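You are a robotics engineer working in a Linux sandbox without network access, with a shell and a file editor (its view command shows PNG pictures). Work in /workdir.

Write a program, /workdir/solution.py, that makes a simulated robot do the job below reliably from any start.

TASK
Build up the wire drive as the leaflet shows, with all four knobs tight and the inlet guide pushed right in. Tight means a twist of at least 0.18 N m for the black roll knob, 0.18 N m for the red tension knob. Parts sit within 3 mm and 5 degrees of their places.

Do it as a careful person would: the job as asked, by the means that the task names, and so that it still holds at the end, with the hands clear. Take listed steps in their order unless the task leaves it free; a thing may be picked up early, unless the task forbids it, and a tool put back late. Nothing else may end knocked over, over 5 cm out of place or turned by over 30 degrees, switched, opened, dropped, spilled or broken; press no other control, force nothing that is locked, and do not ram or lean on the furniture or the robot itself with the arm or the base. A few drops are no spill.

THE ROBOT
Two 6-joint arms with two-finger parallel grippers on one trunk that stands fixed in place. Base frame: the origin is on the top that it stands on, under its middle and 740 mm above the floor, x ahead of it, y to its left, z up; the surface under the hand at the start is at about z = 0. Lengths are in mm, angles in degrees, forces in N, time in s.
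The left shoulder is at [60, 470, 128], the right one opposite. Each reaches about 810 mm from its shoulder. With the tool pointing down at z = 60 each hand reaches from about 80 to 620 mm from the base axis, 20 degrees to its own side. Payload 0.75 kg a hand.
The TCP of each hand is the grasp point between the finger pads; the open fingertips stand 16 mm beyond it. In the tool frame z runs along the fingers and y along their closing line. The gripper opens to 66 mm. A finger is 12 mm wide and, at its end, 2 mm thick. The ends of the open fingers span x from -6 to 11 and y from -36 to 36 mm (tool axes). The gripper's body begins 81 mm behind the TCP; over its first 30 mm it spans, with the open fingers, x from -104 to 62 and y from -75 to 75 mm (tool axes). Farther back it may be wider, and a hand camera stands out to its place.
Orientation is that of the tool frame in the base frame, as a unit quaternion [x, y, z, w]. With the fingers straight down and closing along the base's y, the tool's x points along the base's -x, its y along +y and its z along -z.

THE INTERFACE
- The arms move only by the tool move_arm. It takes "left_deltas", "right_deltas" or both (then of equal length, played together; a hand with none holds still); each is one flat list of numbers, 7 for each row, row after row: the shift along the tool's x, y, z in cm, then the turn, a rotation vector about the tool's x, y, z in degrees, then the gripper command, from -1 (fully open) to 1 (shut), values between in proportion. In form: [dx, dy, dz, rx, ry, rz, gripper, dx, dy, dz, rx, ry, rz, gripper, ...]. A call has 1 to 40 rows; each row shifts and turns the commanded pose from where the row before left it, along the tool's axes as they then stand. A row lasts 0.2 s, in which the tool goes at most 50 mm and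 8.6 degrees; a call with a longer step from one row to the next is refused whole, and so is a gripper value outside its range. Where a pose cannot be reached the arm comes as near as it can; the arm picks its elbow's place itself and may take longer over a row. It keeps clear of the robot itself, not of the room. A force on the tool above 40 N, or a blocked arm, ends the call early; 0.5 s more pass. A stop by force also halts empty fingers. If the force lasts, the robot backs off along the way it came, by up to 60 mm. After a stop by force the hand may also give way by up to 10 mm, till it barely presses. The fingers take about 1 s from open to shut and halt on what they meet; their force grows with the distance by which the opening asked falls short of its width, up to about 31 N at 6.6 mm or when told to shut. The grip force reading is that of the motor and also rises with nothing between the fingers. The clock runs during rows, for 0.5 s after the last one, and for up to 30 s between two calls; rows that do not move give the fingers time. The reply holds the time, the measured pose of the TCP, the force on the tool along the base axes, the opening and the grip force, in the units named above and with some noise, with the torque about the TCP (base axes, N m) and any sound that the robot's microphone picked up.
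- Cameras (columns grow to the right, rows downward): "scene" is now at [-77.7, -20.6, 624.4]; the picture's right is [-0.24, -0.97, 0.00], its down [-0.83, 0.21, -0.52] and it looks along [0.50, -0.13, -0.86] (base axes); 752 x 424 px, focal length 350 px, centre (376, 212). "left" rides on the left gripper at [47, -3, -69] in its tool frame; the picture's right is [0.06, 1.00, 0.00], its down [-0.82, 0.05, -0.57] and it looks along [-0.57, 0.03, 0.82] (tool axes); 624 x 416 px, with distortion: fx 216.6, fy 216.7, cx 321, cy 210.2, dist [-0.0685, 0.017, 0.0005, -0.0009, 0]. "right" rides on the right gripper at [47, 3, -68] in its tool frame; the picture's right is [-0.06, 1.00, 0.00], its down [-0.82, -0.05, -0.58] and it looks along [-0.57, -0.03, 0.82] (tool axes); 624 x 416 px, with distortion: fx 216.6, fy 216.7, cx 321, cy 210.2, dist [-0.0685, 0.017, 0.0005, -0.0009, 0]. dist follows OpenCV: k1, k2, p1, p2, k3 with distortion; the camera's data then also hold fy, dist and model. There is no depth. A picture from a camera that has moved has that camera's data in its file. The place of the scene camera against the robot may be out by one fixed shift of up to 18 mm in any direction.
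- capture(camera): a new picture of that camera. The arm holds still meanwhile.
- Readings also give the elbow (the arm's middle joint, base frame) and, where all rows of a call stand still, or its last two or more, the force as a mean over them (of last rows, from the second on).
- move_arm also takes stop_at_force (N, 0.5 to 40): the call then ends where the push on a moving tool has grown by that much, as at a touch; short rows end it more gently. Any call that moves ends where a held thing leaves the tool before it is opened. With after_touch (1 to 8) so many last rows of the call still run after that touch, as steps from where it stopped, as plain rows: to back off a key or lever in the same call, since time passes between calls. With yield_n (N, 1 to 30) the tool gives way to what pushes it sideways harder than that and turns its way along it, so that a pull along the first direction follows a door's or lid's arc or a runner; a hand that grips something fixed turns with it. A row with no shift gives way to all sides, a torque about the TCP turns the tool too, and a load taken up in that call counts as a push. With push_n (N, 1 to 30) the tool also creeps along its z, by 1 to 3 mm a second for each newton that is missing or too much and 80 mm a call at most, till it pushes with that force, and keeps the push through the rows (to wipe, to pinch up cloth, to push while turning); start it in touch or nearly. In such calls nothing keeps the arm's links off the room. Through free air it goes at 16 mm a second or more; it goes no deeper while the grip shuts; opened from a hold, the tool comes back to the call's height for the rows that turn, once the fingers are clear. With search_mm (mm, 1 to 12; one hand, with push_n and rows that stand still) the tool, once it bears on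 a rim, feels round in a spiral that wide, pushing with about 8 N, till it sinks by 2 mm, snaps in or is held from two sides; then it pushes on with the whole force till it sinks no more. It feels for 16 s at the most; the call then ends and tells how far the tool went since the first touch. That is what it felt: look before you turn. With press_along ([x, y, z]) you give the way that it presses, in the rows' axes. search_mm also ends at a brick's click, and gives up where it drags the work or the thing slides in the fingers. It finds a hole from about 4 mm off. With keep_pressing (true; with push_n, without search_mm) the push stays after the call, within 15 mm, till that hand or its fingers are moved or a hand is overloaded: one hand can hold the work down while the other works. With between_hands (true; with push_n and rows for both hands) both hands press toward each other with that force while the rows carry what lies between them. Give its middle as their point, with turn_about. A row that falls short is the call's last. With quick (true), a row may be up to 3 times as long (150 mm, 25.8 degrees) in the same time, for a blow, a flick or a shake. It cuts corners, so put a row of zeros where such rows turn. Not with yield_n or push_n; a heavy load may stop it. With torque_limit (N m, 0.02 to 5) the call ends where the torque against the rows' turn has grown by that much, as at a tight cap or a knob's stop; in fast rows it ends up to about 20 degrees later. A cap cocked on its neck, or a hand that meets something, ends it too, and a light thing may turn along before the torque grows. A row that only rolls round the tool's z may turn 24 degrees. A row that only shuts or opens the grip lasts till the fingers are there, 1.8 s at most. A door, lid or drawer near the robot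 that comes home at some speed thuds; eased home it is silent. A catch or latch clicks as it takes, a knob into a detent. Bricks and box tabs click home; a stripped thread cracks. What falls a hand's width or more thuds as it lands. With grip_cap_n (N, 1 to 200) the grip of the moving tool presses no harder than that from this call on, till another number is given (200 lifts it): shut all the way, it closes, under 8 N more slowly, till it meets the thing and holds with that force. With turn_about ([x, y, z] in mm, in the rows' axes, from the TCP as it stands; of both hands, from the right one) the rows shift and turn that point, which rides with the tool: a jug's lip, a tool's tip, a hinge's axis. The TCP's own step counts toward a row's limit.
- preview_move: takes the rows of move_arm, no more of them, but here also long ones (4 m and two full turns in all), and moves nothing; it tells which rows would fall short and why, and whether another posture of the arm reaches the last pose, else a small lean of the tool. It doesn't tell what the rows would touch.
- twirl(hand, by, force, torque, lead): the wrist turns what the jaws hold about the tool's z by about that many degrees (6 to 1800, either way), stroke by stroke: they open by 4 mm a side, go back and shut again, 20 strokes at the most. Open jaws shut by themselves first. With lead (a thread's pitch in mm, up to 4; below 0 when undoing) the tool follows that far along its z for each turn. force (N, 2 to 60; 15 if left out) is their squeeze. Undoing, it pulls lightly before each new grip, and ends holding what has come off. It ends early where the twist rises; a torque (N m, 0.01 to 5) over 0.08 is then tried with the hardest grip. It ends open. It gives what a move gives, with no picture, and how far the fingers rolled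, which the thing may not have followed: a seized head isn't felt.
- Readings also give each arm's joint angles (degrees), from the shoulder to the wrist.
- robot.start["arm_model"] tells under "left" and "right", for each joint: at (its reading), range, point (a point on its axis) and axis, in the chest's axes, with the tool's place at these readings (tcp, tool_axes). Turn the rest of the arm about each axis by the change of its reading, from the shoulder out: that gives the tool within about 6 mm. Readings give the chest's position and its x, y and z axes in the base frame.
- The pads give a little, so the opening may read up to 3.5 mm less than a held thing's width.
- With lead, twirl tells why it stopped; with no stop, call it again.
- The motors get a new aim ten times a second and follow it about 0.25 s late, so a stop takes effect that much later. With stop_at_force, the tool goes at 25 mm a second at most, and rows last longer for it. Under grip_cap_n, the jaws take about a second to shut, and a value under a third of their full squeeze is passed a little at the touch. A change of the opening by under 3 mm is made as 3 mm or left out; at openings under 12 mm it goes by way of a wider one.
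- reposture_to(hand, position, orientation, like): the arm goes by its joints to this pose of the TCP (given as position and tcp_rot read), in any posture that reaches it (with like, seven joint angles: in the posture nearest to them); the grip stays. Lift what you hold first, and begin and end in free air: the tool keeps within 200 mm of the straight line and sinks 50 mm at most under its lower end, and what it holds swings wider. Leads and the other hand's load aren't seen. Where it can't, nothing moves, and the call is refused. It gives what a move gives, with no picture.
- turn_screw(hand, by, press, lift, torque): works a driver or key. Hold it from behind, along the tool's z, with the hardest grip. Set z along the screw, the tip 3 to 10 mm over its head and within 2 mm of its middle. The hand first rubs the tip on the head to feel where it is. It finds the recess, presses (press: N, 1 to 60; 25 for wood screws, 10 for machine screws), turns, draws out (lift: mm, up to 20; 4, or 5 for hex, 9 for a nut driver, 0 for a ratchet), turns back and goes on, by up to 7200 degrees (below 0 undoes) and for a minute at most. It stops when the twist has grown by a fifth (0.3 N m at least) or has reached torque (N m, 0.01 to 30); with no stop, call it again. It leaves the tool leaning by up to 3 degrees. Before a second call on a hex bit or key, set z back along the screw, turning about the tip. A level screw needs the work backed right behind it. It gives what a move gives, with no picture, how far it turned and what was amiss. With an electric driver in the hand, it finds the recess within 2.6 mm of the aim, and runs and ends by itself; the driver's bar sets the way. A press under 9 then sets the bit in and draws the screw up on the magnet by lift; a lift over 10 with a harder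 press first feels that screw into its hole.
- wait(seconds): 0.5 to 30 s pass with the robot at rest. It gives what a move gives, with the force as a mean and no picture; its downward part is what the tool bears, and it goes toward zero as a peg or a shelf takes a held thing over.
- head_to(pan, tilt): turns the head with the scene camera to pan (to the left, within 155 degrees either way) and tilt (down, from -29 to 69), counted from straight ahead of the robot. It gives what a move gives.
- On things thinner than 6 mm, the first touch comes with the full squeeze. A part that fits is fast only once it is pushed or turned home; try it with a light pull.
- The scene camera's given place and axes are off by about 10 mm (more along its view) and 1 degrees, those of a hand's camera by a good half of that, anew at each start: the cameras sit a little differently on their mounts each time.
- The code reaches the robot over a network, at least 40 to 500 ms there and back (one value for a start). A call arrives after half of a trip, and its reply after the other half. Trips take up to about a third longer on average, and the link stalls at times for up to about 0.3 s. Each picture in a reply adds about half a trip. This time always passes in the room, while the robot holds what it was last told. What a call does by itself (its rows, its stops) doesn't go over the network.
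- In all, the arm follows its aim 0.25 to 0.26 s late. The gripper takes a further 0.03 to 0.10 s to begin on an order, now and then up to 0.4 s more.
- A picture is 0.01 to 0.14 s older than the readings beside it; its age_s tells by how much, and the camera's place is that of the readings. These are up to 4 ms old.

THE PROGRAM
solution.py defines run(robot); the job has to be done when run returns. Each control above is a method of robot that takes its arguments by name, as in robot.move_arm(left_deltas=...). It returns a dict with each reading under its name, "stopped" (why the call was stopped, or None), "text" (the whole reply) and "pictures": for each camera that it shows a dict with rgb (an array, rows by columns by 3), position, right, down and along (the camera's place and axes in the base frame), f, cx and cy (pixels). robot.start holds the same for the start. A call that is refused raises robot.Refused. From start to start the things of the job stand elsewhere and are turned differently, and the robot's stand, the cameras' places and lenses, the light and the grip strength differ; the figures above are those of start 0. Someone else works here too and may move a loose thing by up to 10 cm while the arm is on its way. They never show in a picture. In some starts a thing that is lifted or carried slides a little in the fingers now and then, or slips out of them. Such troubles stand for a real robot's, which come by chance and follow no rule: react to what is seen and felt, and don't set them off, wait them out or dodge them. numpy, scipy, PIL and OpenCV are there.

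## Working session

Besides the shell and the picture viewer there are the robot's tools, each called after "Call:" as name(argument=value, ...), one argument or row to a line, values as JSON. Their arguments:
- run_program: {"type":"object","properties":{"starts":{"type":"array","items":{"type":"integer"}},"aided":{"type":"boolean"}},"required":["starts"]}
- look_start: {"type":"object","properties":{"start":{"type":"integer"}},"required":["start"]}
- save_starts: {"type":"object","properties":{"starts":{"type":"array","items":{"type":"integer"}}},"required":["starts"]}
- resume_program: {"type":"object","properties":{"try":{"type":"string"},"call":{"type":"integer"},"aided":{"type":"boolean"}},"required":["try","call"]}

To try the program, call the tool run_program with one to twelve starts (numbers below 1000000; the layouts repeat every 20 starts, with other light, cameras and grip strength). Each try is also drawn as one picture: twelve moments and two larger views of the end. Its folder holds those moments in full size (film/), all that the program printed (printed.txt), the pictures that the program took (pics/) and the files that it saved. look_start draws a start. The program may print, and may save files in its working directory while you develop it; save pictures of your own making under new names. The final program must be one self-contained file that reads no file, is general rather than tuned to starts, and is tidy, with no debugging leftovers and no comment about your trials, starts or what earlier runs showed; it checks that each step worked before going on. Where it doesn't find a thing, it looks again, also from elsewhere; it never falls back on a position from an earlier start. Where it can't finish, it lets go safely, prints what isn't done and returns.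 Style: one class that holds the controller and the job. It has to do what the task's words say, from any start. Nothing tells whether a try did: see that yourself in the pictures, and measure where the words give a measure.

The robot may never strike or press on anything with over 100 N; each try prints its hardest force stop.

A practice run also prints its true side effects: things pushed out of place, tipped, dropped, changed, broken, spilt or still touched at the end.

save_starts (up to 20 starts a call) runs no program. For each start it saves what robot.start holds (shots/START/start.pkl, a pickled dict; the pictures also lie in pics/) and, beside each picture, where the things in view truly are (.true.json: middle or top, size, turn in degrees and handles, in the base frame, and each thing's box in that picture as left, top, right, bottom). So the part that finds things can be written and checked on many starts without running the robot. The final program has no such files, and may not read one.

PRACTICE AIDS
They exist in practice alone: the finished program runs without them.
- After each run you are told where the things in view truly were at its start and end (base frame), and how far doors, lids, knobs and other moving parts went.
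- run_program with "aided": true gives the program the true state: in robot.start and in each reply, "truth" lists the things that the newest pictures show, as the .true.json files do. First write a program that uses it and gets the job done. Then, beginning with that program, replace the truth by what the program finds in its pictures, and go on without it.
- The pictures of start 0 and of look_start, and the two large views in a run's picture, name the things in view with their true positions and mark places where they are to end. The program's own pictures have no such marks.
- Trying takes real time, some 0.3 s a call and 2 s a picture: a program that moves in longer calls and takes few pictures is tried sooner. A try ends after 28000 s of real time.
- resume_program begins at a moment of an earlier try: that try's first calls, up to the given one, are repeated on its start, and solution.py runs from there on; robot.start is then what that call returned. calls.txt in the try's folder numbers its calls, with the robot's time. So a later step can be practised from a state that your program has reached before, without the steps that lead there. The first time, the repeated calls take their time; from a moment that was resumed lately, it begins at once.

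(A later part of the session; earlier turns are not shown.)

View /workdir/v/a.png

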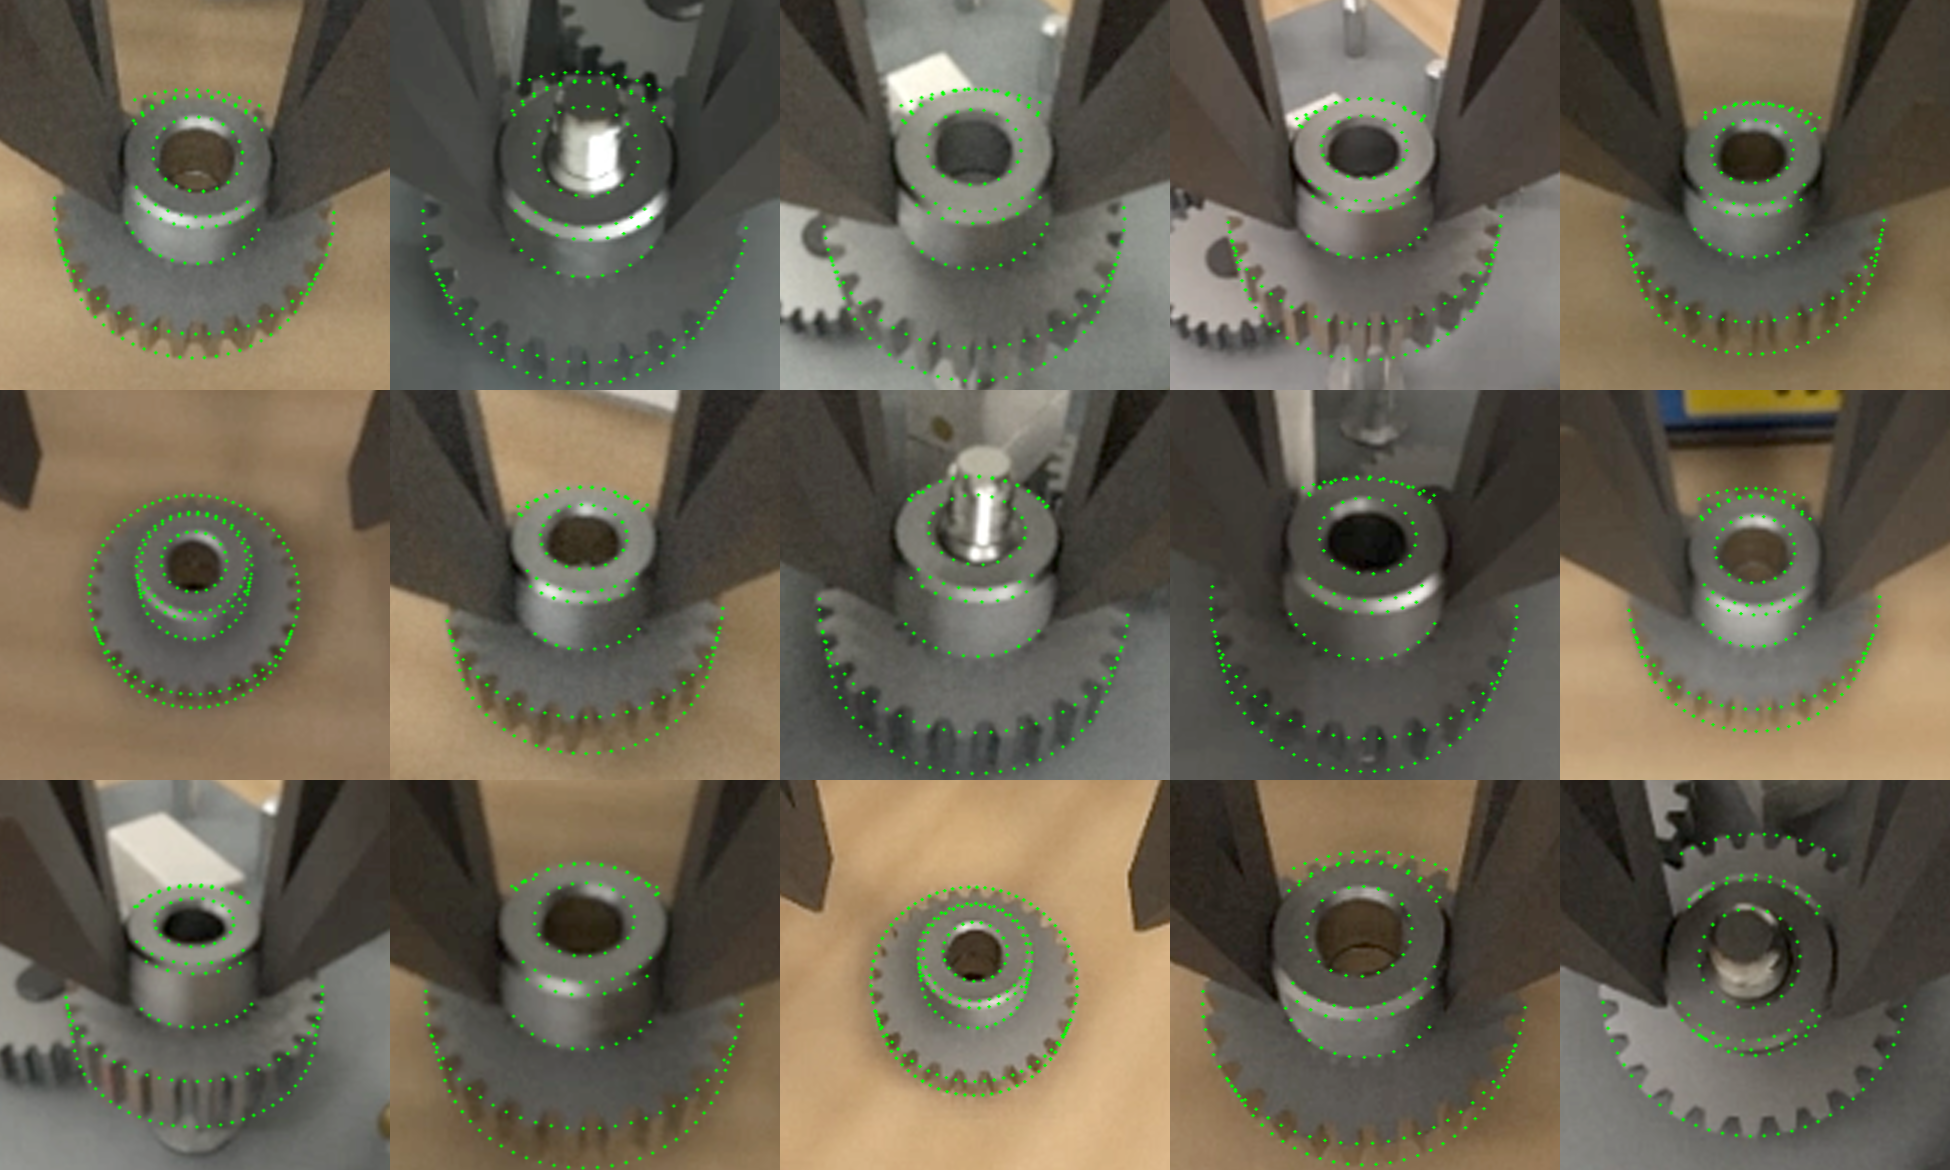

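```bash
cd /workdir/src; ls; cat mk.sh; wc -l a_geo.py b_models.py c_vision.py d_ctrl.py e_job.py dev.py; cat a_geo.py b_models.py
```

```text
a_geo.py
b_models.py
c_vision.py
col.py
core.py
d_ctrl.py
dev.py
du.py
e2.py
e3.py
e4.py
e5.py
e6.py
e_job.py
er.py
lay.py
mk.sh
pm.py
pr.sh
res.py
rx.py
sh.py
t.py
t2.py
t3.py
t4.py
t5.py
t6.py
t7.py
x1.txt
#!/bin/bash
cd /workdir/src
cat a_geo.py b_models.py c_vision.py d_ctrl.py e_job.py > core.py
( cat core.py dev.py $1 ) > ../solution.py
python -m py_compile ../solution.py
  260 a_geo.py
  142 b_models.py
  259 c_vision.py
  338 d_ctrl.py
  556 e_job.py
   62 dev.py
 1617 total
"""Builds up the wire drive in the order of its leaflet.

Lengths are in mm and angles in degrees. A pose is a 4 x 4 matrix.
"""
import cv2
import numpy as np
from scipy.spatial.transform import Rotation

# ---------------------------------------------------------------- poses


def twist(d):
    """The pose of a shift (first three numbers) and a rotation vector (last three)."""
    pose = np.eye(4)
    pose[:3, :3] = cv2.Rodrigues(np.radians(np.asarray(d[3:], float)))[0]
    pose[:3, 3] = d[:3]
    return pose


def untwist(pose):
    return np.r_[pose[:3, 3], Rotation.from_matrix(pose[:3, :3]).as_rotvec(degrees=True)]


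def shift(x=0.0, y=0.0, z=0.0):
    pose = np.eye(4)
    pose[:3, 3] = x, y, z
    return pose


def turn(axis, angle):
    i, j = {'x': (1, 2), 'y': (2, 0), 'z': (0, 1)}[axis]
    pose = np.eye(4)
    pose[i, i] = pose[j, j] = np.cos(np.radians(angle))
    pose[j, i] = np.sin(np.radians(angle))
    pose[i, j] = -pose[j, i]
    return pose


def inv(pose):
    return np.linalg.inv(pose)


def apply(pose, points):
    return np.asarray(points, float) @ pose[:3, :3].T + pose[:3, 3]


def unit(v):
    return v / (np.linalg.norm(v, axis=-1, keepdims=True) + 1e-12)


def wrap(angle, period=360):
    return (angle + period / 2) % period - period / 2


def yaw_of(pose):
    return np.degrees(np.arctan2(pose[1, 0] - pose[0, 1], pose[0, 0] + pose[1, 1]))


def tilt_of(pose):
    return np.degrees(np.arccos(np.clip(pose[2, 2], -1, 1)))


def spread(*deviations):
    return np.diag(np.square(np.array(deviations, float)))


def spread_at(covariance, pose):
    """The same doubt, told in a frame that has that pose in the first."""
    slopes = np.transpose([untwist(inv(pose) @ twist(d) @ pose) / 0.01 for d in np.eye(6) * 0.01])
    return slopes @ covariance @ slopes.T


def levelled(pose):
    return shift(*pose[:3, 3]) @ turn('z', yaw_of(pose))


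def apart(a, b):
    return np.linalg.norm(a[:3, 3] - b[:3, 3])


# ---------------------------------------------------------------- the arms

SIDE = {'left': -1, 'right': 1}
UPPER_ARM, FOREARM, HAND_LENGTH, ELBOW_BEND = 305.9, 300.0, 199.7, 11.31
JOINT_LOW = np.array([-175, -104, 2, -175, -105, -175.0])
JOINT_HIGH = np.array([79, 70, 152, 175, 126, 175.0])  # Beyond these the arm meets its own base.
DOWN = turn('y', 180)
OTHER = {'left': 'right', 'right': 'left'}
CAMERA_MOUNT = {'left': twist([47.3, -2.9, -67.8, -28.075, -26.413, 83.595]),
                'right': twist([46.95, 2.5, -68.2, -26.872, -28.505, 90.184])}


def shoulder(hand):
    return np.array([60, -470 * SIDE[hand], 128.0])


def forward(hand, q):
    """The tool's pose at the joint angles q."""
    s = SIDE[hand]
    return (shift(*shoulder(hand)) @ turn('z', s * q[0]) @ turn('y', q[1] + ELBOW_BEND)
            @ shift(z=UPPER_ARM) @ turn('y', q[2] - 90 - ELBOW_BEND) @ shift(FOREARM)
            @ turn('x', s * q[3]) @ turn('y', q[4]) @ turn('x', s * q[5])
            @ shift(HAND_LENGTH) @ turn('y', 90))


def joints(hand, pose):
    """The joint angles, elbow up, for a pose of the tool; None if it is too far away."""
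    s = SIDE[hand]
    wrist = pose[:3, 3] - pose[:3, 2] * HAND_LENGTH - shoulder(hand)
    d = np.linalg.norm(wrist)
    if not 60 < d < UPPER_ARM + FOREARM - 0.2:
        return None
    waist = np.degrees(np.arctan2(wrist[1], wrist[0]))
    lift = np.degrees(np.arccos((UPPER_ARM ** 2 + d * d - FOREARM ** 2) / (2 * UPPER_ARM * d)))
    inner = np.degrees(np.arccos((UPPER_ARM ** 2 + FOREARM ** 2 - d * d) / (2 * UPPER_ARM * FOREARM)))
    q1 = 90 - np.degrees(np.arcsin(wrist[2] / d)) - lift - ELBOW_BEND
    q2 = 180 - inner + ELBOW_BEND
    m = (turn('z', waist) @ turn('y', q1 + q2 - 90)).T @ pose @ turn('y', -90)
    q3, q4, q5 = np.degrees([np.arctan2(m[1, 0], -m[2, 0]), np.arccos(np.clip(m[0, 0], -1, 1)),
                             np.arctan2(m[0, 1], m[0, 2])])
    return np.array([s * waist, q1, q2, s * q3, q4, s * q5])


def motor_aim(hand, q, lag):
    """The commanded pose at which the joints rest at q; lag (-1 to 1) is their place within friction."""
    reach = np.hypot(*(forward(hand, q)[:2, 3] - shoulder(hand)[:2]))
    friction = np.array([0.1, 0.15 + 0.0013 * reach, 0.38, 0.2, 0.25, 0.18])
    sag = np.array([0, friction[1] + 0.2, 0.45, 0, 0, 0])
    return forward(hand, q - sag - lag * friction)


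# ---------------------------------------------------------------- shapes
#
# A shape is a list of convex solids. Each solid carries marks: points on its edges, by which it is
# found in a picture. A mark is a row of: point (3), direction (3), the normals of the two faces
# that meet there (3 + 3), the edge's rounding, and its weight as an outline and as a crease.


def marks_along(a, b, n1, n2, rounding=0.0, weights=(1, 0.5), step=2.5, trim=1.5):
    a, b = np.array(a, float), np.array(b, float)
    length = np.linalg.norm(b - a) - 2 * trim
    count = max(1, int(length / step))
    points = a + np.outer(trim + length * (np.arange(count) + 0.5) / count, unit(b - a))
    return np.c_[points, np.tile(np.r_[unit(b - a), n1, n2, rounding, weights], (count, 1))]


def marks_around(radius, z, face, side, rounding=0.0, weights=(1, 0.5), centre=(0, 0)):
    """Marks on a circle where a face (+1 up, -1 down) meets a wall (side 1) or just ends (side 0)."""
    count = max(12, int(radius * 3.5))
    angle = np.arange(count) * 2 * np.pi / count
    out = np.c_[np.cos(angle), np.sin(angle), 0 * angle]
    up = np.tile([0, 0, face], (count, 1))
    points = out * (radius - rounding) + [*centre, z - face * rounding]
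    return np.c_[points, np.cross([0, 0, 1], out), up, out if side else up,
                 np.tile([rounding, *weights], (count, 1))]


def prism(outline, z0, z1, colour, at=np.eye(4), rounding=0.0, weights=(1, 0.5), holes=(), step=2.5):
    """An upright prism on an anticlockwise outline, with holes (x, y, radius) in its top."""
    outline = np.array(outline, float)
    along = unit(np.roll(outline, -1, 0) - outline)
    normals = np.c_[along[:, 1], -along[:, 0], 0 * along[:, 0]]
    before = np.roll(normals, 1, 0)
    corners = np.c_[outline, 0 * along[:, 0]]
    core = corners - rounding * (normals + before) / (1 + (normals * before).sum(1))[:, None]
    low, high = core + [0, 0, z0 + rounding], core + [0, 0, z1 - rounding]
    marks = [marks_around(r, z1, 1, 0, weights=(0, 1), centre=(x, y)) for x, y, r in holes]
    for i, normal in enumerate(normals):
        j = (i + 1) % len(normals)
        marks += [marks_along(low[i], high[i], before[i], normal, rounding, weights, step),
                  marks_along(high[i], high[j], [0, 0, 1], normal, rounding, weights, step),
                  marks_along(low[i], low[j], [0, 0, -1], normal, rounding, weights, step)]
    rim = np.linspace(corners, np.roll(corners, -1, 0), 4, endpoint=False).reshape(-1, 3)
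    return dict(at=at, colour=colour, marks=np.vstack(marks), z=(z0, z1), corners=corners, rim=rim, holes=holes,
                normals=normals, offsets=(normals * corners).sum(1), slack=0.3 + 0.35 * rounding,
                size=np.hypot(np.hypot(*outline.T).max(), max(-z0, z1)))


def box(x, y, z, colour, **options):
    return prism([(x[0], y[0]), (x[1], y[0]), (x[1], y[1]), (x[0], y[1])], *z, colour, **options)


def rod(radius, z0, z1, colour, at=np.eye(4), show='side top foot', rounding=0.0, holes=(), weight=1.0):
    """An upright cylinder; show names the edges that are sharp enough to be looked for."""
    marks = [np.zeros((0, 15))] + [marks_around(r, z1, 1, 0, weights=(0, 1)) for r in holes]
    if 'top' in show:
        marks.append(marks_around(radius, z1, 1, 1, rounding, (weight, weight / 2)))
    if 'foot' in show:
        marks.append(marks_around(radius, z0, -1, 1, rounding, (weight, 0)))
    rim = np.array([turn('z', angle)[:3, 0] * radius for angle in range(0, 360, 30)])
    return dict(at=at, colour=colour, marks=np.vstack(marks), z=(z0, z1), radius=radius, rim=rim,
                holes=[(0, 0, r) for r in holes], side=weight * ('side' in show), slack=0.3 + 0.35 * rounding,
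                size=np.hypot(radius, max(-z0, z1)))


def placed(shape, pose):
    return [dict(solid, at=pose @ solid['at']) for solid in shape]


def hull(shape):
    """Points on the upper and lower rims of the shape's solids."""
    return np.vstack([apply(solid['at'], solid['rim'] + [0, 0, z]) for solid in shape for z in solid['z']])


def solid_edges(solid, eye):
    """Points, directions, outward normals (zero on creases) and weights of the edges facing the eye."""
    eye = apply(inv(solid['at']), eye)
    m = solid['marks']
    a, b = (((eye - m[:, :3]) * m[:, i:i + 3]).sum(1, keepdims=True) for i in (6, 9))
    crease = (a > 0) & (b > 0)
    normals = unit(np.where(crease, m[:, 6:9] + m[:, 9:12], abs(b) * m[:, 6:9] + abs(a) * m[:, 9:12]))
    weights = np.where(crease, m[:, 14:], m[:, 13:14] * ((a > 0) | (b > 0)))
    rows = [np.c_[m[:, :3] + m[:, 12:13] * normals, m[:, 3:6], normals * ~crease, weights]]
    if solid.get('side') and np.hypot(*eye[:2]) > 1.2 * solid['radius']:
        z = np.arange(solid['z'][0] + 1.5, solid['z'][1] - 1, 2)
        for sign in (-1, 1):
            angle = np.arctan2(eye[1], eye[0]) + sign * np.arccos(solid['radius'] / np.hypot(*eye[:2]))
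            out = np.array([np.cos(angle), np.sin(angle), 0])
            rows.append(np.c_[out * solid['radius'] + np.outer(z, [0, 0, 1]),
                              np.tile(np.r_[0, 0, 1, out, solid['side']], (len(z), 1))])
    rows = np.vstack(rows)
    rows = rows[rows[:, 9] > 0]
    axes = solid['at'][:3, :3].T
    return np.c_[apply(solid['at'], rows[:, :3]), rows[:, 3:6] @ axes, rows[:, 6:9] @ axes, rows[:, 9]]


def ray_entry(solid, eye, points, grow=0.0):
    """Where the rays from the eye (0) to the points (1) enter the solid; inf where they miss it."""
    back = inv(solid['at'])
    eye = apply(back, eye)
    rays = apply(back, points) - eye + 1e-9
    ends = (np.array(solid['z']) + [-grow, grow] - eye[2]) / rays[:, 2:]
    enter, leave = ends.min(1), ends.max(1)
    if 'radius' in solid:
        a, b = (rays[:, :2] ** 2).sum(1), rays[:, :2] @ eye[:2]
        root = np.sqrt(np.maximum(b * b - a * (eye[:2] @ eye[:2] - (solid['radius'] + grow) ** 2), 0))
        enter, leave = np.maximum(enter, (-b - root) / a), np.minimum(leave, (-b + root) / a)
    else:
        rate = rays @ solid['normals'].T
        cuts = (solid['offsets'] + grow - solid['normals'] @ eye) / rate
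        enter = np.maximum(enter, np.where(rate < 0, cuts, -np.inf).max(1))
        leave = np.minimum(leave, np.where(rate > 0, cuts, np.inf).min(1))
    return np.where((enter < leave) & (leave > 0), enter, np.inf)


def gap_to(shape, points):
    """The distance of each point from the shape, below zero inside it."""
    gaps = np.full(len(points), np.inf)
    for solid in shape:
        p = apply(inv(solid['at']), points)
        if 'radius' in solid:
            across = np.hypot(p[:, 0], p[:, 1]) - solid['radius']
        else:
            across = (p @ solid['normals'].T - solid['offsets']).max(1)
        along = np.maximum(solid['z'][0] - p[:, 2], p[:, 2] - solid['z'][1])
        outside = np.hypot(np.maximum(across, 0), np.maximum(along, 0))
        gaps = np.minimum(gaps, outside + np.minimum(np.maximum(across, along), 0))
    return gaps


# ---------------------------------------------------------------- the drive and its parts
#
# The drive's frame lies on the table under the two dowels, x toward the motor and y along the wire.
# A part's frame lies in the plane on which it stands, turned as it is to sit on the drive.

ALONG_X, ALONG_Y = turn('y', 90), turn('x', -90)
PLATE = box((-65, 70), (-100, 100), (40, 50), 'grey', rounding=2.7, weights=(1, 0), step=3)
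BLOCKS = [box((-13, 13), (-11, 11), (47, 81), 'grey', at=shift(0, y), rounding=0.8, step=3) for y in (87, -87)]
DRIVE = [PLATE, *BLOCKS,
         rod(21, 50, 63, 'grey', shift(-35), show=''),
         rod(3.9, -125, -69, 'brass', shift(z=69) @ ALONG_Y, show='side'),
         box((-60, 65), (-92, 92), (0, 41), 'blue', weights=(0, 0)),
         box((-12, 12), (-114, 114), (0, 7), 'black', weights=(0, 0)),
         rod(23, 60, 131, 'black', shift(0, -20, 24) @ ALONG_X, show='')]
for sign in (1, -1):
    DRIVE += [rod(8.9, 50, 52, 'grey', shift(-20.5, 40 * sign), show='top', weight=0.6),
              rod(4.9, 52, 74, 'grey', shift(-20.5, 40 * sign), show='side'),
              rod(4, 74, 84, 'grey', shift(-20.5, 40 * sign), show='side'),
              rod(2.4, 50, 60.5, 'grey', shift(0, 9 * sign), show='side foot'),
              rod(3.9, 50, 73.5, 'grey', shift(44, 17 * sign), show='side foot'),
              rod(3.9, 50, 81, 'grey', shift(44, 63 * sign), show='side foot')]
LEAFLET = [box((0, 4), (-215, 215), (0, 330), 'white', at=turn('y', 35))]

LYING = shift(z=8) @ turn('x', 90)
HEXAGON = [(9.15 * np.cos(a), 9.15 * np.sin(a)) for a in np.arange(6) * np.pi / 3]
SHAPES = {
    'centre guide': [box((-7.9, 7.9), (-16.9, 16.9), (0, 33.9), 'white', rounding=0.7, step=2)],
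    'gear': [rod(21.1, 0, 10.9, 'steel', weight=0.3), rod(10.85, 10.9, 22, 'steel', holes=[5.1]),
             rod(9.87, 22, 23, 'steel', show='top', holes=[6.1])],
    'feed roll': [rod(19.9, 0, 13.7, 'blue', rounding=0.3, holes=[11.45])],
    'black knob': [rod(14.4, 4.9, 16.9, 'black', weight=0.4), rod(13.7, 16.9, 17.9, 'black', show='top', weight=0.5),
                   rod(12.25, 17.9, 20, 'black', show='top'), rod(9, 0, 4.9, 'black', show='')],
    'pressure arm': [box((-11.9, 11.9), (-33.9, 33.9), (0, 22), 'light', rounding=0.4,
                         holes=[(0, 23, 4.2), (0, -23, 4.2)]),
                     rod(14.9, 12.5, 25.7, 'black', shift(-27.3), show='side top', rounding=0.5),
                     rod(5, 25.7, 27.5, 'light', shift(-27.3), show='top'),
                     box((-37.6, -11.9), (-11.8, 11.8), (0, 12.5), 'light', weights=(0.4, 0))],
    'red knob': [rod(13, 5.3, 23.85, 'red', weight=0.4), rod(12.55, 23.85, 26.05, 'red', show='top', weight=0.5),
                 rod(11.1, 26.05, 28, 'red', show='top'), rod(9, 0, 5.3, 'red', show='')],
    'inlet guide': [prism(HEXAGON, -18, 0, 'brass', LYING, rounding=0.1, step=1.5),
                    rod(3.8, 0, 23, 'brass', LYING, show='side'), rod(2.1, 23, 28.8, 'brass', LYING, show='top')],
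}
PERIOD = dict.fromkeys(SHAPES, 0) | {'centre guide': 180, 'pressure arm': 360, 'inlet guide': 360}
ROLLED_INLET = placed(SHAPES['inlet guide'], LYING @ turn('z', 30) @ inv(LYING))
# The share of a part's edges that a picture shows when nothing is amiss.
CLEARNESS = {'centre guide': 0.9, 'gear': 0.68, 'feed roll': 0.87, 'black knob': 0.62, 'pressure arm': 0.85,
             'red knob': 0.75, 'inlet guide': 0.8}

# The fingers' edges in the tool frame, for the finger on the +y side of a shut gripper.
FINGER_EDGES = [((5, 0, 16.56), (0, 0, 16.44), (0, -1, 1)),
                ((-3.81, 0.57, 10), (-18.32, 4.62, -30), (-1, -1, 0)),
                ((9.34, 3.84, 12), (14.1, 14.43, -12), (1, 0.3, 0))]
FINGER_OUTLINE = [(8.4, 0, 16.6), (8.4, 1.9, 16.6), (14.1, 14.4, -12), (14.1, 40, -12), (14.1, 90, -12),
                  (-30, 70, -60), (-31, 8.1, -65), (-18.3, 4.6, -30), (-1.5, 0, 16.5)]


# Sections of a finger: z, from x, to x, thickness.
FINGER_SECTIONS = [(-70, -25, 25, 27), (-45, -28, 28, 27), (-25, -16.5, 18, 20), (-12, -12, 14, 14.4),
                   (0, -7.4, 11.7, 9.1), (8, -4.6, 10, 5.6), (16.5, -1.5, 8.4, 2)]
FINGERTIPS = shift(3.4, 0, 16.5)
# Ways in which a part may have slid between the fingers.
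SLIDES = [shift(x, 0, z) @ FINGERTIPS @ turn('y', pitch) @ inv(FINGERTIPS)
          for x in (0, -4, 4) for z in (0, -4, 4) for pitch in (0, -7, 7, -14, 14)]


def hand_points(opening):
    """Points on the hand's surface in the tool frame, and the room that each should be given."""
    sections = np.array(FINGER_SECTIONS)
    points = []
    for z in (16.5, 12, 8, 4, 0, -6, -12, -18, -25, -35, -45, -58, -70):
        x0, x1, thick = (np.interp(z, sections[:, 0], column) for column in sections.T[1:])
        points += [(x, side * (opening / 2 + y), z) for x in np.linspace(x0, x1, 3)
                   for y in (0.1 * (16.5 - z), thick) for side in (1, -1)]
    points += [(x, y, -81) for x in (-35, 0, 35) for y in range(-75, 76, 25)]
    points += [(x, y, z) for x in (-104, -70) for y in (-30, 0, 30) for z in (-81, -125)]
    points += [(x, y, z) for x, z in ((42, -58), (68, -60), (68, -85)) for y in (-15, 15)]
    points = np.array(points, float)
    return points, np.interp(points[:, 2], (-80, 16.5), (8, 0))


def grip_at(x, y, z, heading, pitch, tips=FINGERTIPS):
    """A part's pose in the tool frame, held with the fingertips at that point of it."""
    lifted = shift(x, y, z + 5 * abs(np.sin(np.radians(pitch))))
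    return inv(lifted @ turn('z', heading) @ turn('y', pitch) @ DOWN @ inv(tips))


def grips(x, y, z, headings, width, cost=0.0, fits=True, skews=(0,)):
    return [dict(pose=grip_at(x, y, z, heading, pitch), width=width, cost=cost + (pitch / 20) ** 2,
                 fits=fits and -30 < pitch < 20, skews=skews)
            for heading in headings for pitch in (0, -12, -24, -33, -41, 15, 28, 40)]


def knob_grips(z, width):
    """A knob is screwed on only when it is held on the axis of the wrist."""
    on_axis = dict(pose=grip_at(0, 0, z, 0, 0, shift(z=16.5)), width=width, cost=0, fits=True, skews=(0,))
    return [on_axis] + grips(0, 0, z - 1, [0], width, fits=False)


def clear_of_hand(kind, grip):
    return gap_to(placed(SHAPES[kind], grip['pose']), hand_points(grip['width'] + 13)[0]).min() > 1.5


# The ways to hold each part: its pose in the tool frame, its width there, a cost, whether it can be fitted so,
# and the angles by which the hand may come askew, because the fingers turn a flat-sided part as they shut.
SKEWS = (0, -15, 15)
GRIPS = {'centre guide': grips(0, 0, 17, [90], 15.8, skews=SKEWS) + grips(0, 0, 17, [0], 33.8, 0.5, skews=SKEWS),
         'gear': grips(0, 0, 12.5, [0], 21.6),
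         'feed roll': grips(0, 0, 2.5, [0], 39.8),
         'black knob': knob_grips(8, 28.8),
         'pressure arm': (grips(0, 28, 5, [90, 270], 23.8, skews=SKEWS) + grips(0, -28, 5, [90, 270], 23.8, skews=SKEWS)
                          + grips(-27.3, 0, 14, [0, 180], 29.8, 2, fits=False)),
         'red knob': knob_grips(9, 26),
         'inlet guide': (grips(0, 11.5, 2.5, [90, 270], 18.3, skews=SKEWS)
                         + grips(0, -5.4, 2.5, [0, 180], 46.8, 3, fits=False))}
GRIPS = {kind: [grip for grip in ways if clear_of_hand(kind, grip)] for kind, ways in GRIPS.items()}

# The leaflet's steps: the part, its seat on the drive, the way out of the seat, and how far out the part comes free.
UP, LEFT = np.array([0, 0, 1.0]), np.array([0, 1.0, 0])
LIFT = 35 * UP
STEPS = [dict(kind=kind, seat=seat, out=out, depth=depth) for kind, seat, out, depth in [
    ('centre guide', shift(z=50), UP, 10.5),
    *[('gear', shift(-20.5, y, 52), UP, 32) for y in (40, -40)],
    *[('feed roll', shift(-20.5, y, 63), UP, 12) for y in (40, -40)],
    *[('black knob', shift(-20.5, y, 75), UP, 9) for y in (40, -40)],
    *[('pressure arm', shift(44, y, 50), UP, 31) for y in (40, -40)],
    *[('red knob', shift(44, y, 72), UP, 9) for y in (63, -63)],
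    ('inlet guide', shift(0, 98, 61), LEFT, 29)]]


def shape_of(part):
    return placed(SHAPES[part['kind']], part['pose'])


def middle_of(part):
    return hull(shape_of(part)).mean(0, keepdims=True)


def overlap(a, b):
    """Whether two sightings of parts claim the same piece of the table."""
    return min(gap_to(shape_of(a), middle_of(b))[0], gap_to(shape_of(b), middle_of(a))[0]) < 4
```

```bash
cd /workdir/src; cat c_vision.py
```

```text
# ---------------------------------------------------------------- pictures


def project(view, points):
    """Pixels of points given in the camera's frame."""
    depth = np.maximum(points[..., 2], 1)
    x, y = np.clip(points[..., 0] / depth, -2.2, 2.2), np.clip(points[..., 1] / depth, -2.2, 2.2)
    k1, k2, p1, p2, _ = view.get('dist', np.zeros(5))
    r = x * x + y * y
    bulge = 1 + k1 * r + k2 * r * r
    u = x * bulge + 2 * p1 * x * y + p2 * (r + 2 * x * x)
    v = y * bulge + p1 * (r + 2 * y * y) + 2 * p2 * x * y
    return np.stack([view['f'] * u + view['cx'], view.get('fy', view['f']) * v + view['cy']], -1)


def lookup(image, pixels, outside=0):
    """The image's values at the nearest pixels."""
    u, v = np.round(pixels[..., 0]).astype(int), np.round(pixels[..., 1]).astype(int)
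    inside = (u >= 3) & (u < image.shape[1] - 3) & (v >= 3) & (v < image.shape[0] - 3)
    values = image[v * inside, u * inside]
    values[~inside] = outside
    return values


def finger_mask(view, mount, width):
    """True where the fingers may fill the picture of their hand's camera."""
    mask = np.zeros(view['rgb'].shape[:2], np.uint8)
    corners = np.array(FINGER_OUTLINE) + [0, width / 2, 0]
    outline = np.linspace(corners, np.roll(corners, -1, 0), 6, axis=1).reshape(-1, 3)
    for sign in (1, -1):
        pixels = project(view, apply(inv(mount), outline * [1, sign, 1]))
        cv2.fillPoly(mask, [np.round(pixels).astype(np.int32)], 1)
    return cv2.dilate(mask, cv2.getStructuringElement(cv2.MORPH_ELLIPSE, (7, 7))) > 0


def finger_edges(width):
    rows = [marks_along(a, b, out, out, step=1.5, trim=0) for a, b, out in FINGER_EDGES]
    rows = np.vstack(rows)[:, :10]
    rows[:, 1] += width / 2
    rows[:, 9] = 1
    return np.vstack([rows, rows * [1, -1, 1, 1, -1, 1, 1, -1, 1, 1]])


def edge_channels(rgb):
    image = cv2.GaussianBlur(rgb.astype(np.float32), (0, 0), 0.6)
    r, g, b = image.transpose(2, 0, 1)
    return np.dstack([image.mean(2), 1.5 * (r - b), 1.5 * (g - (r + b) / 2)])


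def visible_edges(view, shape, pose, screens=()):
    """The shape's edges that the view can show; pose takes the shape to the camera's frame."""
    eye = inv(pose)[:3, 3]
    rows = np.vstack([solid_edges(solid, eye) for solid in shape])
    points = apply(pose, rows[:, :3])
    rows = rows[(points[:, 2] > 20) & lookup(view['free'], project(view, points))]
    for solid in shape:
        rows = rows[ray_entry(solid, eye, rows[:, :3], -solid['slack']) >= 1]
    for solid in screens:
        rows = rows[ray_entry(solid, eye, rows[:, :3], 1.5) >= 1]
    return rows


def find_edges(image, pixels, normals, reach, falling):
    """Offsets along the normals to the best edge within reach, and its strength (0 for none)."""
    steps = np.arange(-reach - 1.5, reach + 1.6, 0.5)
    profile = 0
    for aside in (-1, 0, 1):
        start = pixels + aside * normals[:, ::-1] * [-1, 1]
        grid = (start[:, None] + normals[:, None] * steps[:, None]).astype(np.float32)
        samples = cv2.remap(image, grid, None, cv2.INTER_CUBIC, borderMode=cv2.BORDER_REPLICATE)
        profile = profile + samples.reshape(len(pixels), len(steps), -1) / 3
    slope = (profile[:, :-3] - profile[:, 3:]) / 1.5
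    slope = np.maximum(slope[..., 0], 0) if falling else np.linalg.norm(slope, axis=2)
    places = steps[2:-3] + 0.25
    left, middle, right = slope[:, :-2], slope[:, 1:-1], slope[:, 2:]
    peak = (middle > left) & (middle >= right) & (middle > 4)
    score = peak * middle ** 0.7 * np.exp(-0.5 * (places / (0.6 * reach)) ** 2)
    best = np.arange(len(pixels)), score.argmax(1)
    fine = 0.25 * (left - right)[best] / np.minimum((left - 2 * middle + right)[best], -1e-6)
    return (places[best[1]] + fine) * peak[best], middle[best] * peak[best]


def fit_edges(view, edges_at, prior, covariance, coarse=(), fine=(4, 2.5, 2, 2), likeness=None, start=None):
    """Moves a shape from its prior pose (camera frame) till its edges lie on those of the picture.

    The coarse passes look for the outline only, where the likeness image falls. Returns the pose, its
    covariance and the share of the edges that the picture bears out.
    """
    pose = prior if start is None else start
    stiffness = np.linalg.inv(covariance)
    information, share = stiffness, 0.0
    for number, reach in enumerate((*coarse, *fine)):
        rough = number < len(coarse)
        rows = edges_at(pose)
        if rough:
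            rows = rows[rows[:, 6:9].any(1)]
        if len(rows) < 8:
            return prior, covariance, 0.0
        points = rows[:, :3]
        pixels = project(view, apply(pose, points))
        along = unit(project(view, apply(pose, points + 0.1 * rows[:, 3:6])) - pixels)
        normals = along[:, ::-1] * [-1, 1]
        outward = project(view, apply(pose, points + 0.1 * rows[:, 6:9])) - pixels
        normals[(normals * outward).sum(1) < 0] *= -1
        offsets, strength = find_edges(likeness if rough else view['edges'], pixels, normals, reach, rough)
        found = pixels + normals * offsets[:, None]
        for step in range(5):
            errors = [((project(view, apply(pose @ twist(d), points)) - found) * normals).sum(1)
                      for d in np.eye(7, 6, -1) * 0.01]
            error, slopes = errors[0], (np.array(errors[1:]) - errors[0]).T / 0.01
            scale = max(0.6, 0.5 * reach / (step + 1))
            weights = rows[:, 9] * np.minimum(strength / 12, 1) / (1.5 * scale * (1 + (error / scale) ** 2)) ** 2
            information = slopes.T @ (slopes * weights[:, None]) + stiffness
            pull = slopes.T @ (weights * error) + stiffness @ untwist(inv(prior) @ pose)
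            pose = pose @ twist(-np.linalg.solve(information, pull))
        share = np.average((strength > 0) & (abs(error) < 0.8), weights=rows[:, 9])
    return pose, np.linalg.inv(information), share


# Warmth, greenness and lightness of each material against the table's wood: the means, then the spreads.
# Walls look warmer and darker than tops, because the table lights them.
MATERIALS = {'wood': (0, 0, -0.1, 0.1, 0.035, 0.5), 'white': (-0.47, -0.04, 0.52, 0.14, 0.06, 0.2),
             'light': (-0.5, -0.03, 0.12, 0.14, 0.06, 0.3), 'steel': (-0.48, -0.04, -0.12, 0.15, 0.06, 0.42),
             'black': (-0.42, -0.04, -1.05, 0.17, 0.06, 0.28), 'blue': (-1.4, -0.1, -0.45, 0.29, 0.08, 0.45),
             'red': (0.78, -0.55, -0.5, 0.3, 0.13, 0.4), 'brass': (0.2, 0.14, -0.3, 0.17, 0.055, 0.45)}
MATERIALS.update({name + ' wall': np.add(values, (0.16, 0.02, -0.3, 0.02, 0, 0.04))
                  for name, values in MATERIALS.items() if name != 'wood'})


def tones(rgb):
    r, g, b = np.log(cv2.GaussianBlur(rgb.astype(np.float32), (0, 0), 0.7) + 6).transpose(2, 0, 1)
    return np.dstack([r - b, g - (r + b) / 2, (r + g + b) / 3])


def level_grid(step, height=0):
    """Points of a level plane over the table, in rows along y."""
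    return np.mgrid[0:760:step, -480:480:step, height:height + 1].transpose(1, 2, 3, 0)[:, :, 0]


def seen_at(view, image, points):
    return lookup(image, project(view, apply(inv(view['pose']), points)))


def wood_tone(view):
    """The colour of the table in this picture."""
    points = level_grid(6)[15:80, 25:-25]
    seen = seen_at(view, tones(view['rgb']), points)[seen_at(view, view['free'], points)]
    return np.median(seen[abs(seen[:, 0] - np.percentile(seen[:, 0], 75)) < 0.15], axis=0)


def likenesses(rgb, wood):
    """For each material, an image (0 to 1) of how much more each pixel is like it than like the wood."""
    tone = (tones(rgb) - wood).astype(np.float32)
    odds = {name: np.exp(-0.5 * np.square((tone - np.float32(m[:3])) / np.float32(m[3:])).sum(2))
            for name, m in MATERIALS.items()}
    return {name: odd / (odd + (name != 'wood') * odds['wood'] + 0.05) for name, odd in odds.items()}


def find_patch(view, material, height, inner, outer):
    """The pose of a level rectangle of that material with wood round it, and how well it matches."""
    grid = level_grid(2, height)
    votes = seen_at(view, (view['like'][material] - view['like']['wood']) * view['free'], grid)
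    votes = cv2.copyMakeBorder(votes, *[120] * 4, cv2.BORDER_CONSTANT)
    best = np.eye(4), 0.0
    for yaw in range(-30, 31, 2):
        pattern = np.zeros((241, 241), np.float32)
        for (x0, x1, y), value in ((outer, -1), (inner, 1)):
            corners = apply(turn('z', yaw), [(x0, -y, 0), (x1, -y, 0), (x1, y, 0), (x0, y, 0)])
            cv2.fillPoly(pattern, [np.round(120 + corners[:, 1::-1] / 2).astype(np.int32)], value)
        _, score, _, (j, i) = cv2.minMaxLoc(cv2.matchTemplate(votes, pattern, cv2.TM_CCORR) / abs(pattern).sum())
        if score > best[1]:
            best = shift(*grid[i, j, :2]) @ turn('z', yaw), score
    return best


def find_drive(view):
    return find_patch(view, 'steel', 50, (-65, 70, 100), (-85, 90, 120))


def find_leaflet(view):
    return find_patch(view, 'white wall', 0, (0, 30, 215), (-25, 20, 235))


def covered(view, shape):
    """True where the shape lies in the picture, with a little to spare."""
    rows, columns = view['free'].shape
    pixels = np.mgrid[1.5:columns:4, 1.5:rows:4].T
    matrix = np.array([[view['f'], 0, view['cx']], [0, view.get('fy', view['f']), view['cy']], [0, 0, 1]])
    rays = cv2.undistortPoints(pixels.reshape(-1, 1, 2), matrix, np.array(view.get('dist', np.zeros(5)), float))
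    points = apply(view['pose'], np.c_[rays[:, 0], np.ones(len(rays))] * 1000)
    hit = np.any([ray_entry(solid, view['pose'][:3, 3], points, 3) < 1 for solid in shape], axis=0)
    return cv2.resize(np.float32(hit).reshape(pixels.shape[:2]), (columns, rows)) > 0.3


def template(shape, eye):
    """Points on the shape as the eye sees it, by material; those listed as wood lie just round it."""
    corners = hull(shape)
    centre = (corners.min(0) + corners.max(0)) / 2
    size = np.linalg.norm(corners - centre, axis=1).max() + 8
    aims = centre + np.mgrid[-1:1:30j, -1:1:30j].reshape(2, -1).T @ np.linalg.svd([centre - eye])[2][1:] * size
    depths = np.array([[ray_entry(solid, eye, aims, grow) for solid in shape] for grow in (0, 1.5, 6)])
    inner, near, outer = depths.min(1)
    points = eye + (aims - eye) * np.minimum(np.where(np.isinf(inner), outer, inner), 9)[:, None]
    groups = [('wood', np.isfinite(outer) & np.isinf(near))]
    for solid, depth in zip(shape, depths[0]):
        hit = np.isfinite(depth) & (depth == inner)
        for x, y, radius in solid['holes']:
            hit &= np.hypot(*(apply(inv(solid['at']), points)[:, :2] - (x, y)).T) > radius + 1
        top = points[:, 2] > hull([solid])[:, 2].max() - 1.5
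        groups += [(solid['colour'], hit & top), (solid['colour'] + ' wall', hit & ~top)]
    return [(material, points[chosen]) for material, chosen in groups if chosen.any()]


def match(view, shape, moves):
    """How well (0 to 1) the colours bear out the shape after each of those shifts."""
    back = inv(view['pose'])
    found, seen, counts = np.zeros((3, 2, len(moves)))
    for material, points in template(shape, view['pose'][:3, 3]):
        pixels = project(view, apply(back, points + moves[:, None]))
        clear, ring = lookup(view['clear'], pixels), int(material == 'wood')
        found[ring] += (lookup(view['like'][material], pixels) * clear).sum(1)
        seen[ring] += clear.sum(1)
        counts[ring] += len(points)
    return np.prod((found + 0.6 * (counts - seen)) / np.maximum(counts, 1), axis=0) * (seen[0] > 0.45 * counts[0])


def best_match(view, kind, pose, reach, turns):
    """The pose near the given one, shifted along the table and turned, that best matches the colours."""
    score = 0.0
    for size, angles in ((reach, turns), (3, (0, -7, 7)), (1.5, (0, -3, 3))):
        moves = np.mgrid[-1:1:7j, -1:1:7j, 0:1].reshape(3, -1).T * size
        centre = shift(*hull(placed(SHAPES[kind], pose)).mean(0))
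        poses = [centre @ turn('z', angle) @ inv(centre) @ pose for angle in angles[:len(turns)]]
        scores = np.array([match(view, placed(SHAPES[kind], p), moves) for p in poses])
        i, j = np.unravel_index(scores.argmax(), scores.shape)
        pose, score = shift(*moves[j]) @ poses[i], scores[i, j]
        if score < 0.3:
            break
    return pose, score


def find_parts(view, kinds):
    """The kind, pose and score of each part of those kinds that stands on the table in this picture."""
    found, eye = [], view['pose'][:3, 3]
    for kind in kinds:
        corners = hull(SHAPES[kind])
        centre = corners.mean(0)
        grid = level_grid(3, centre[2])
        like = sum(view['like'][colour] for colour in {solid['colour'] for solid in SHAPES[kind]})
        like = seen_at(view, np.minimum(like, 1) * view['clear'], grid)
        size = np.sqrt(np.prod(np.ptp(corners, axis=0)[:2])) / 3
        blobs = cv2.GaussianBlur(like, (0, 0), 0.3 * size) - cv2.GaussianBlur(like, (0, 0), 0.9 * size)
        peaks = (blobs == cv2.dilate(blobs, np.ones((9, 9)))) & (blobs > 0.18)
        for x, y, _ in grid[peaks & (np.linalg.norm(grid - eye, axis=2) < 2.5 * eye[2])]:
            turns = range(0, PERIOD[kind], 20) or [0]
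            found.append((kind, *best_match(view, kind, shift(x - centre[0], y - centre[1]), 12, turns)))
    return [part for part in found if part[2] > 0.4]
```

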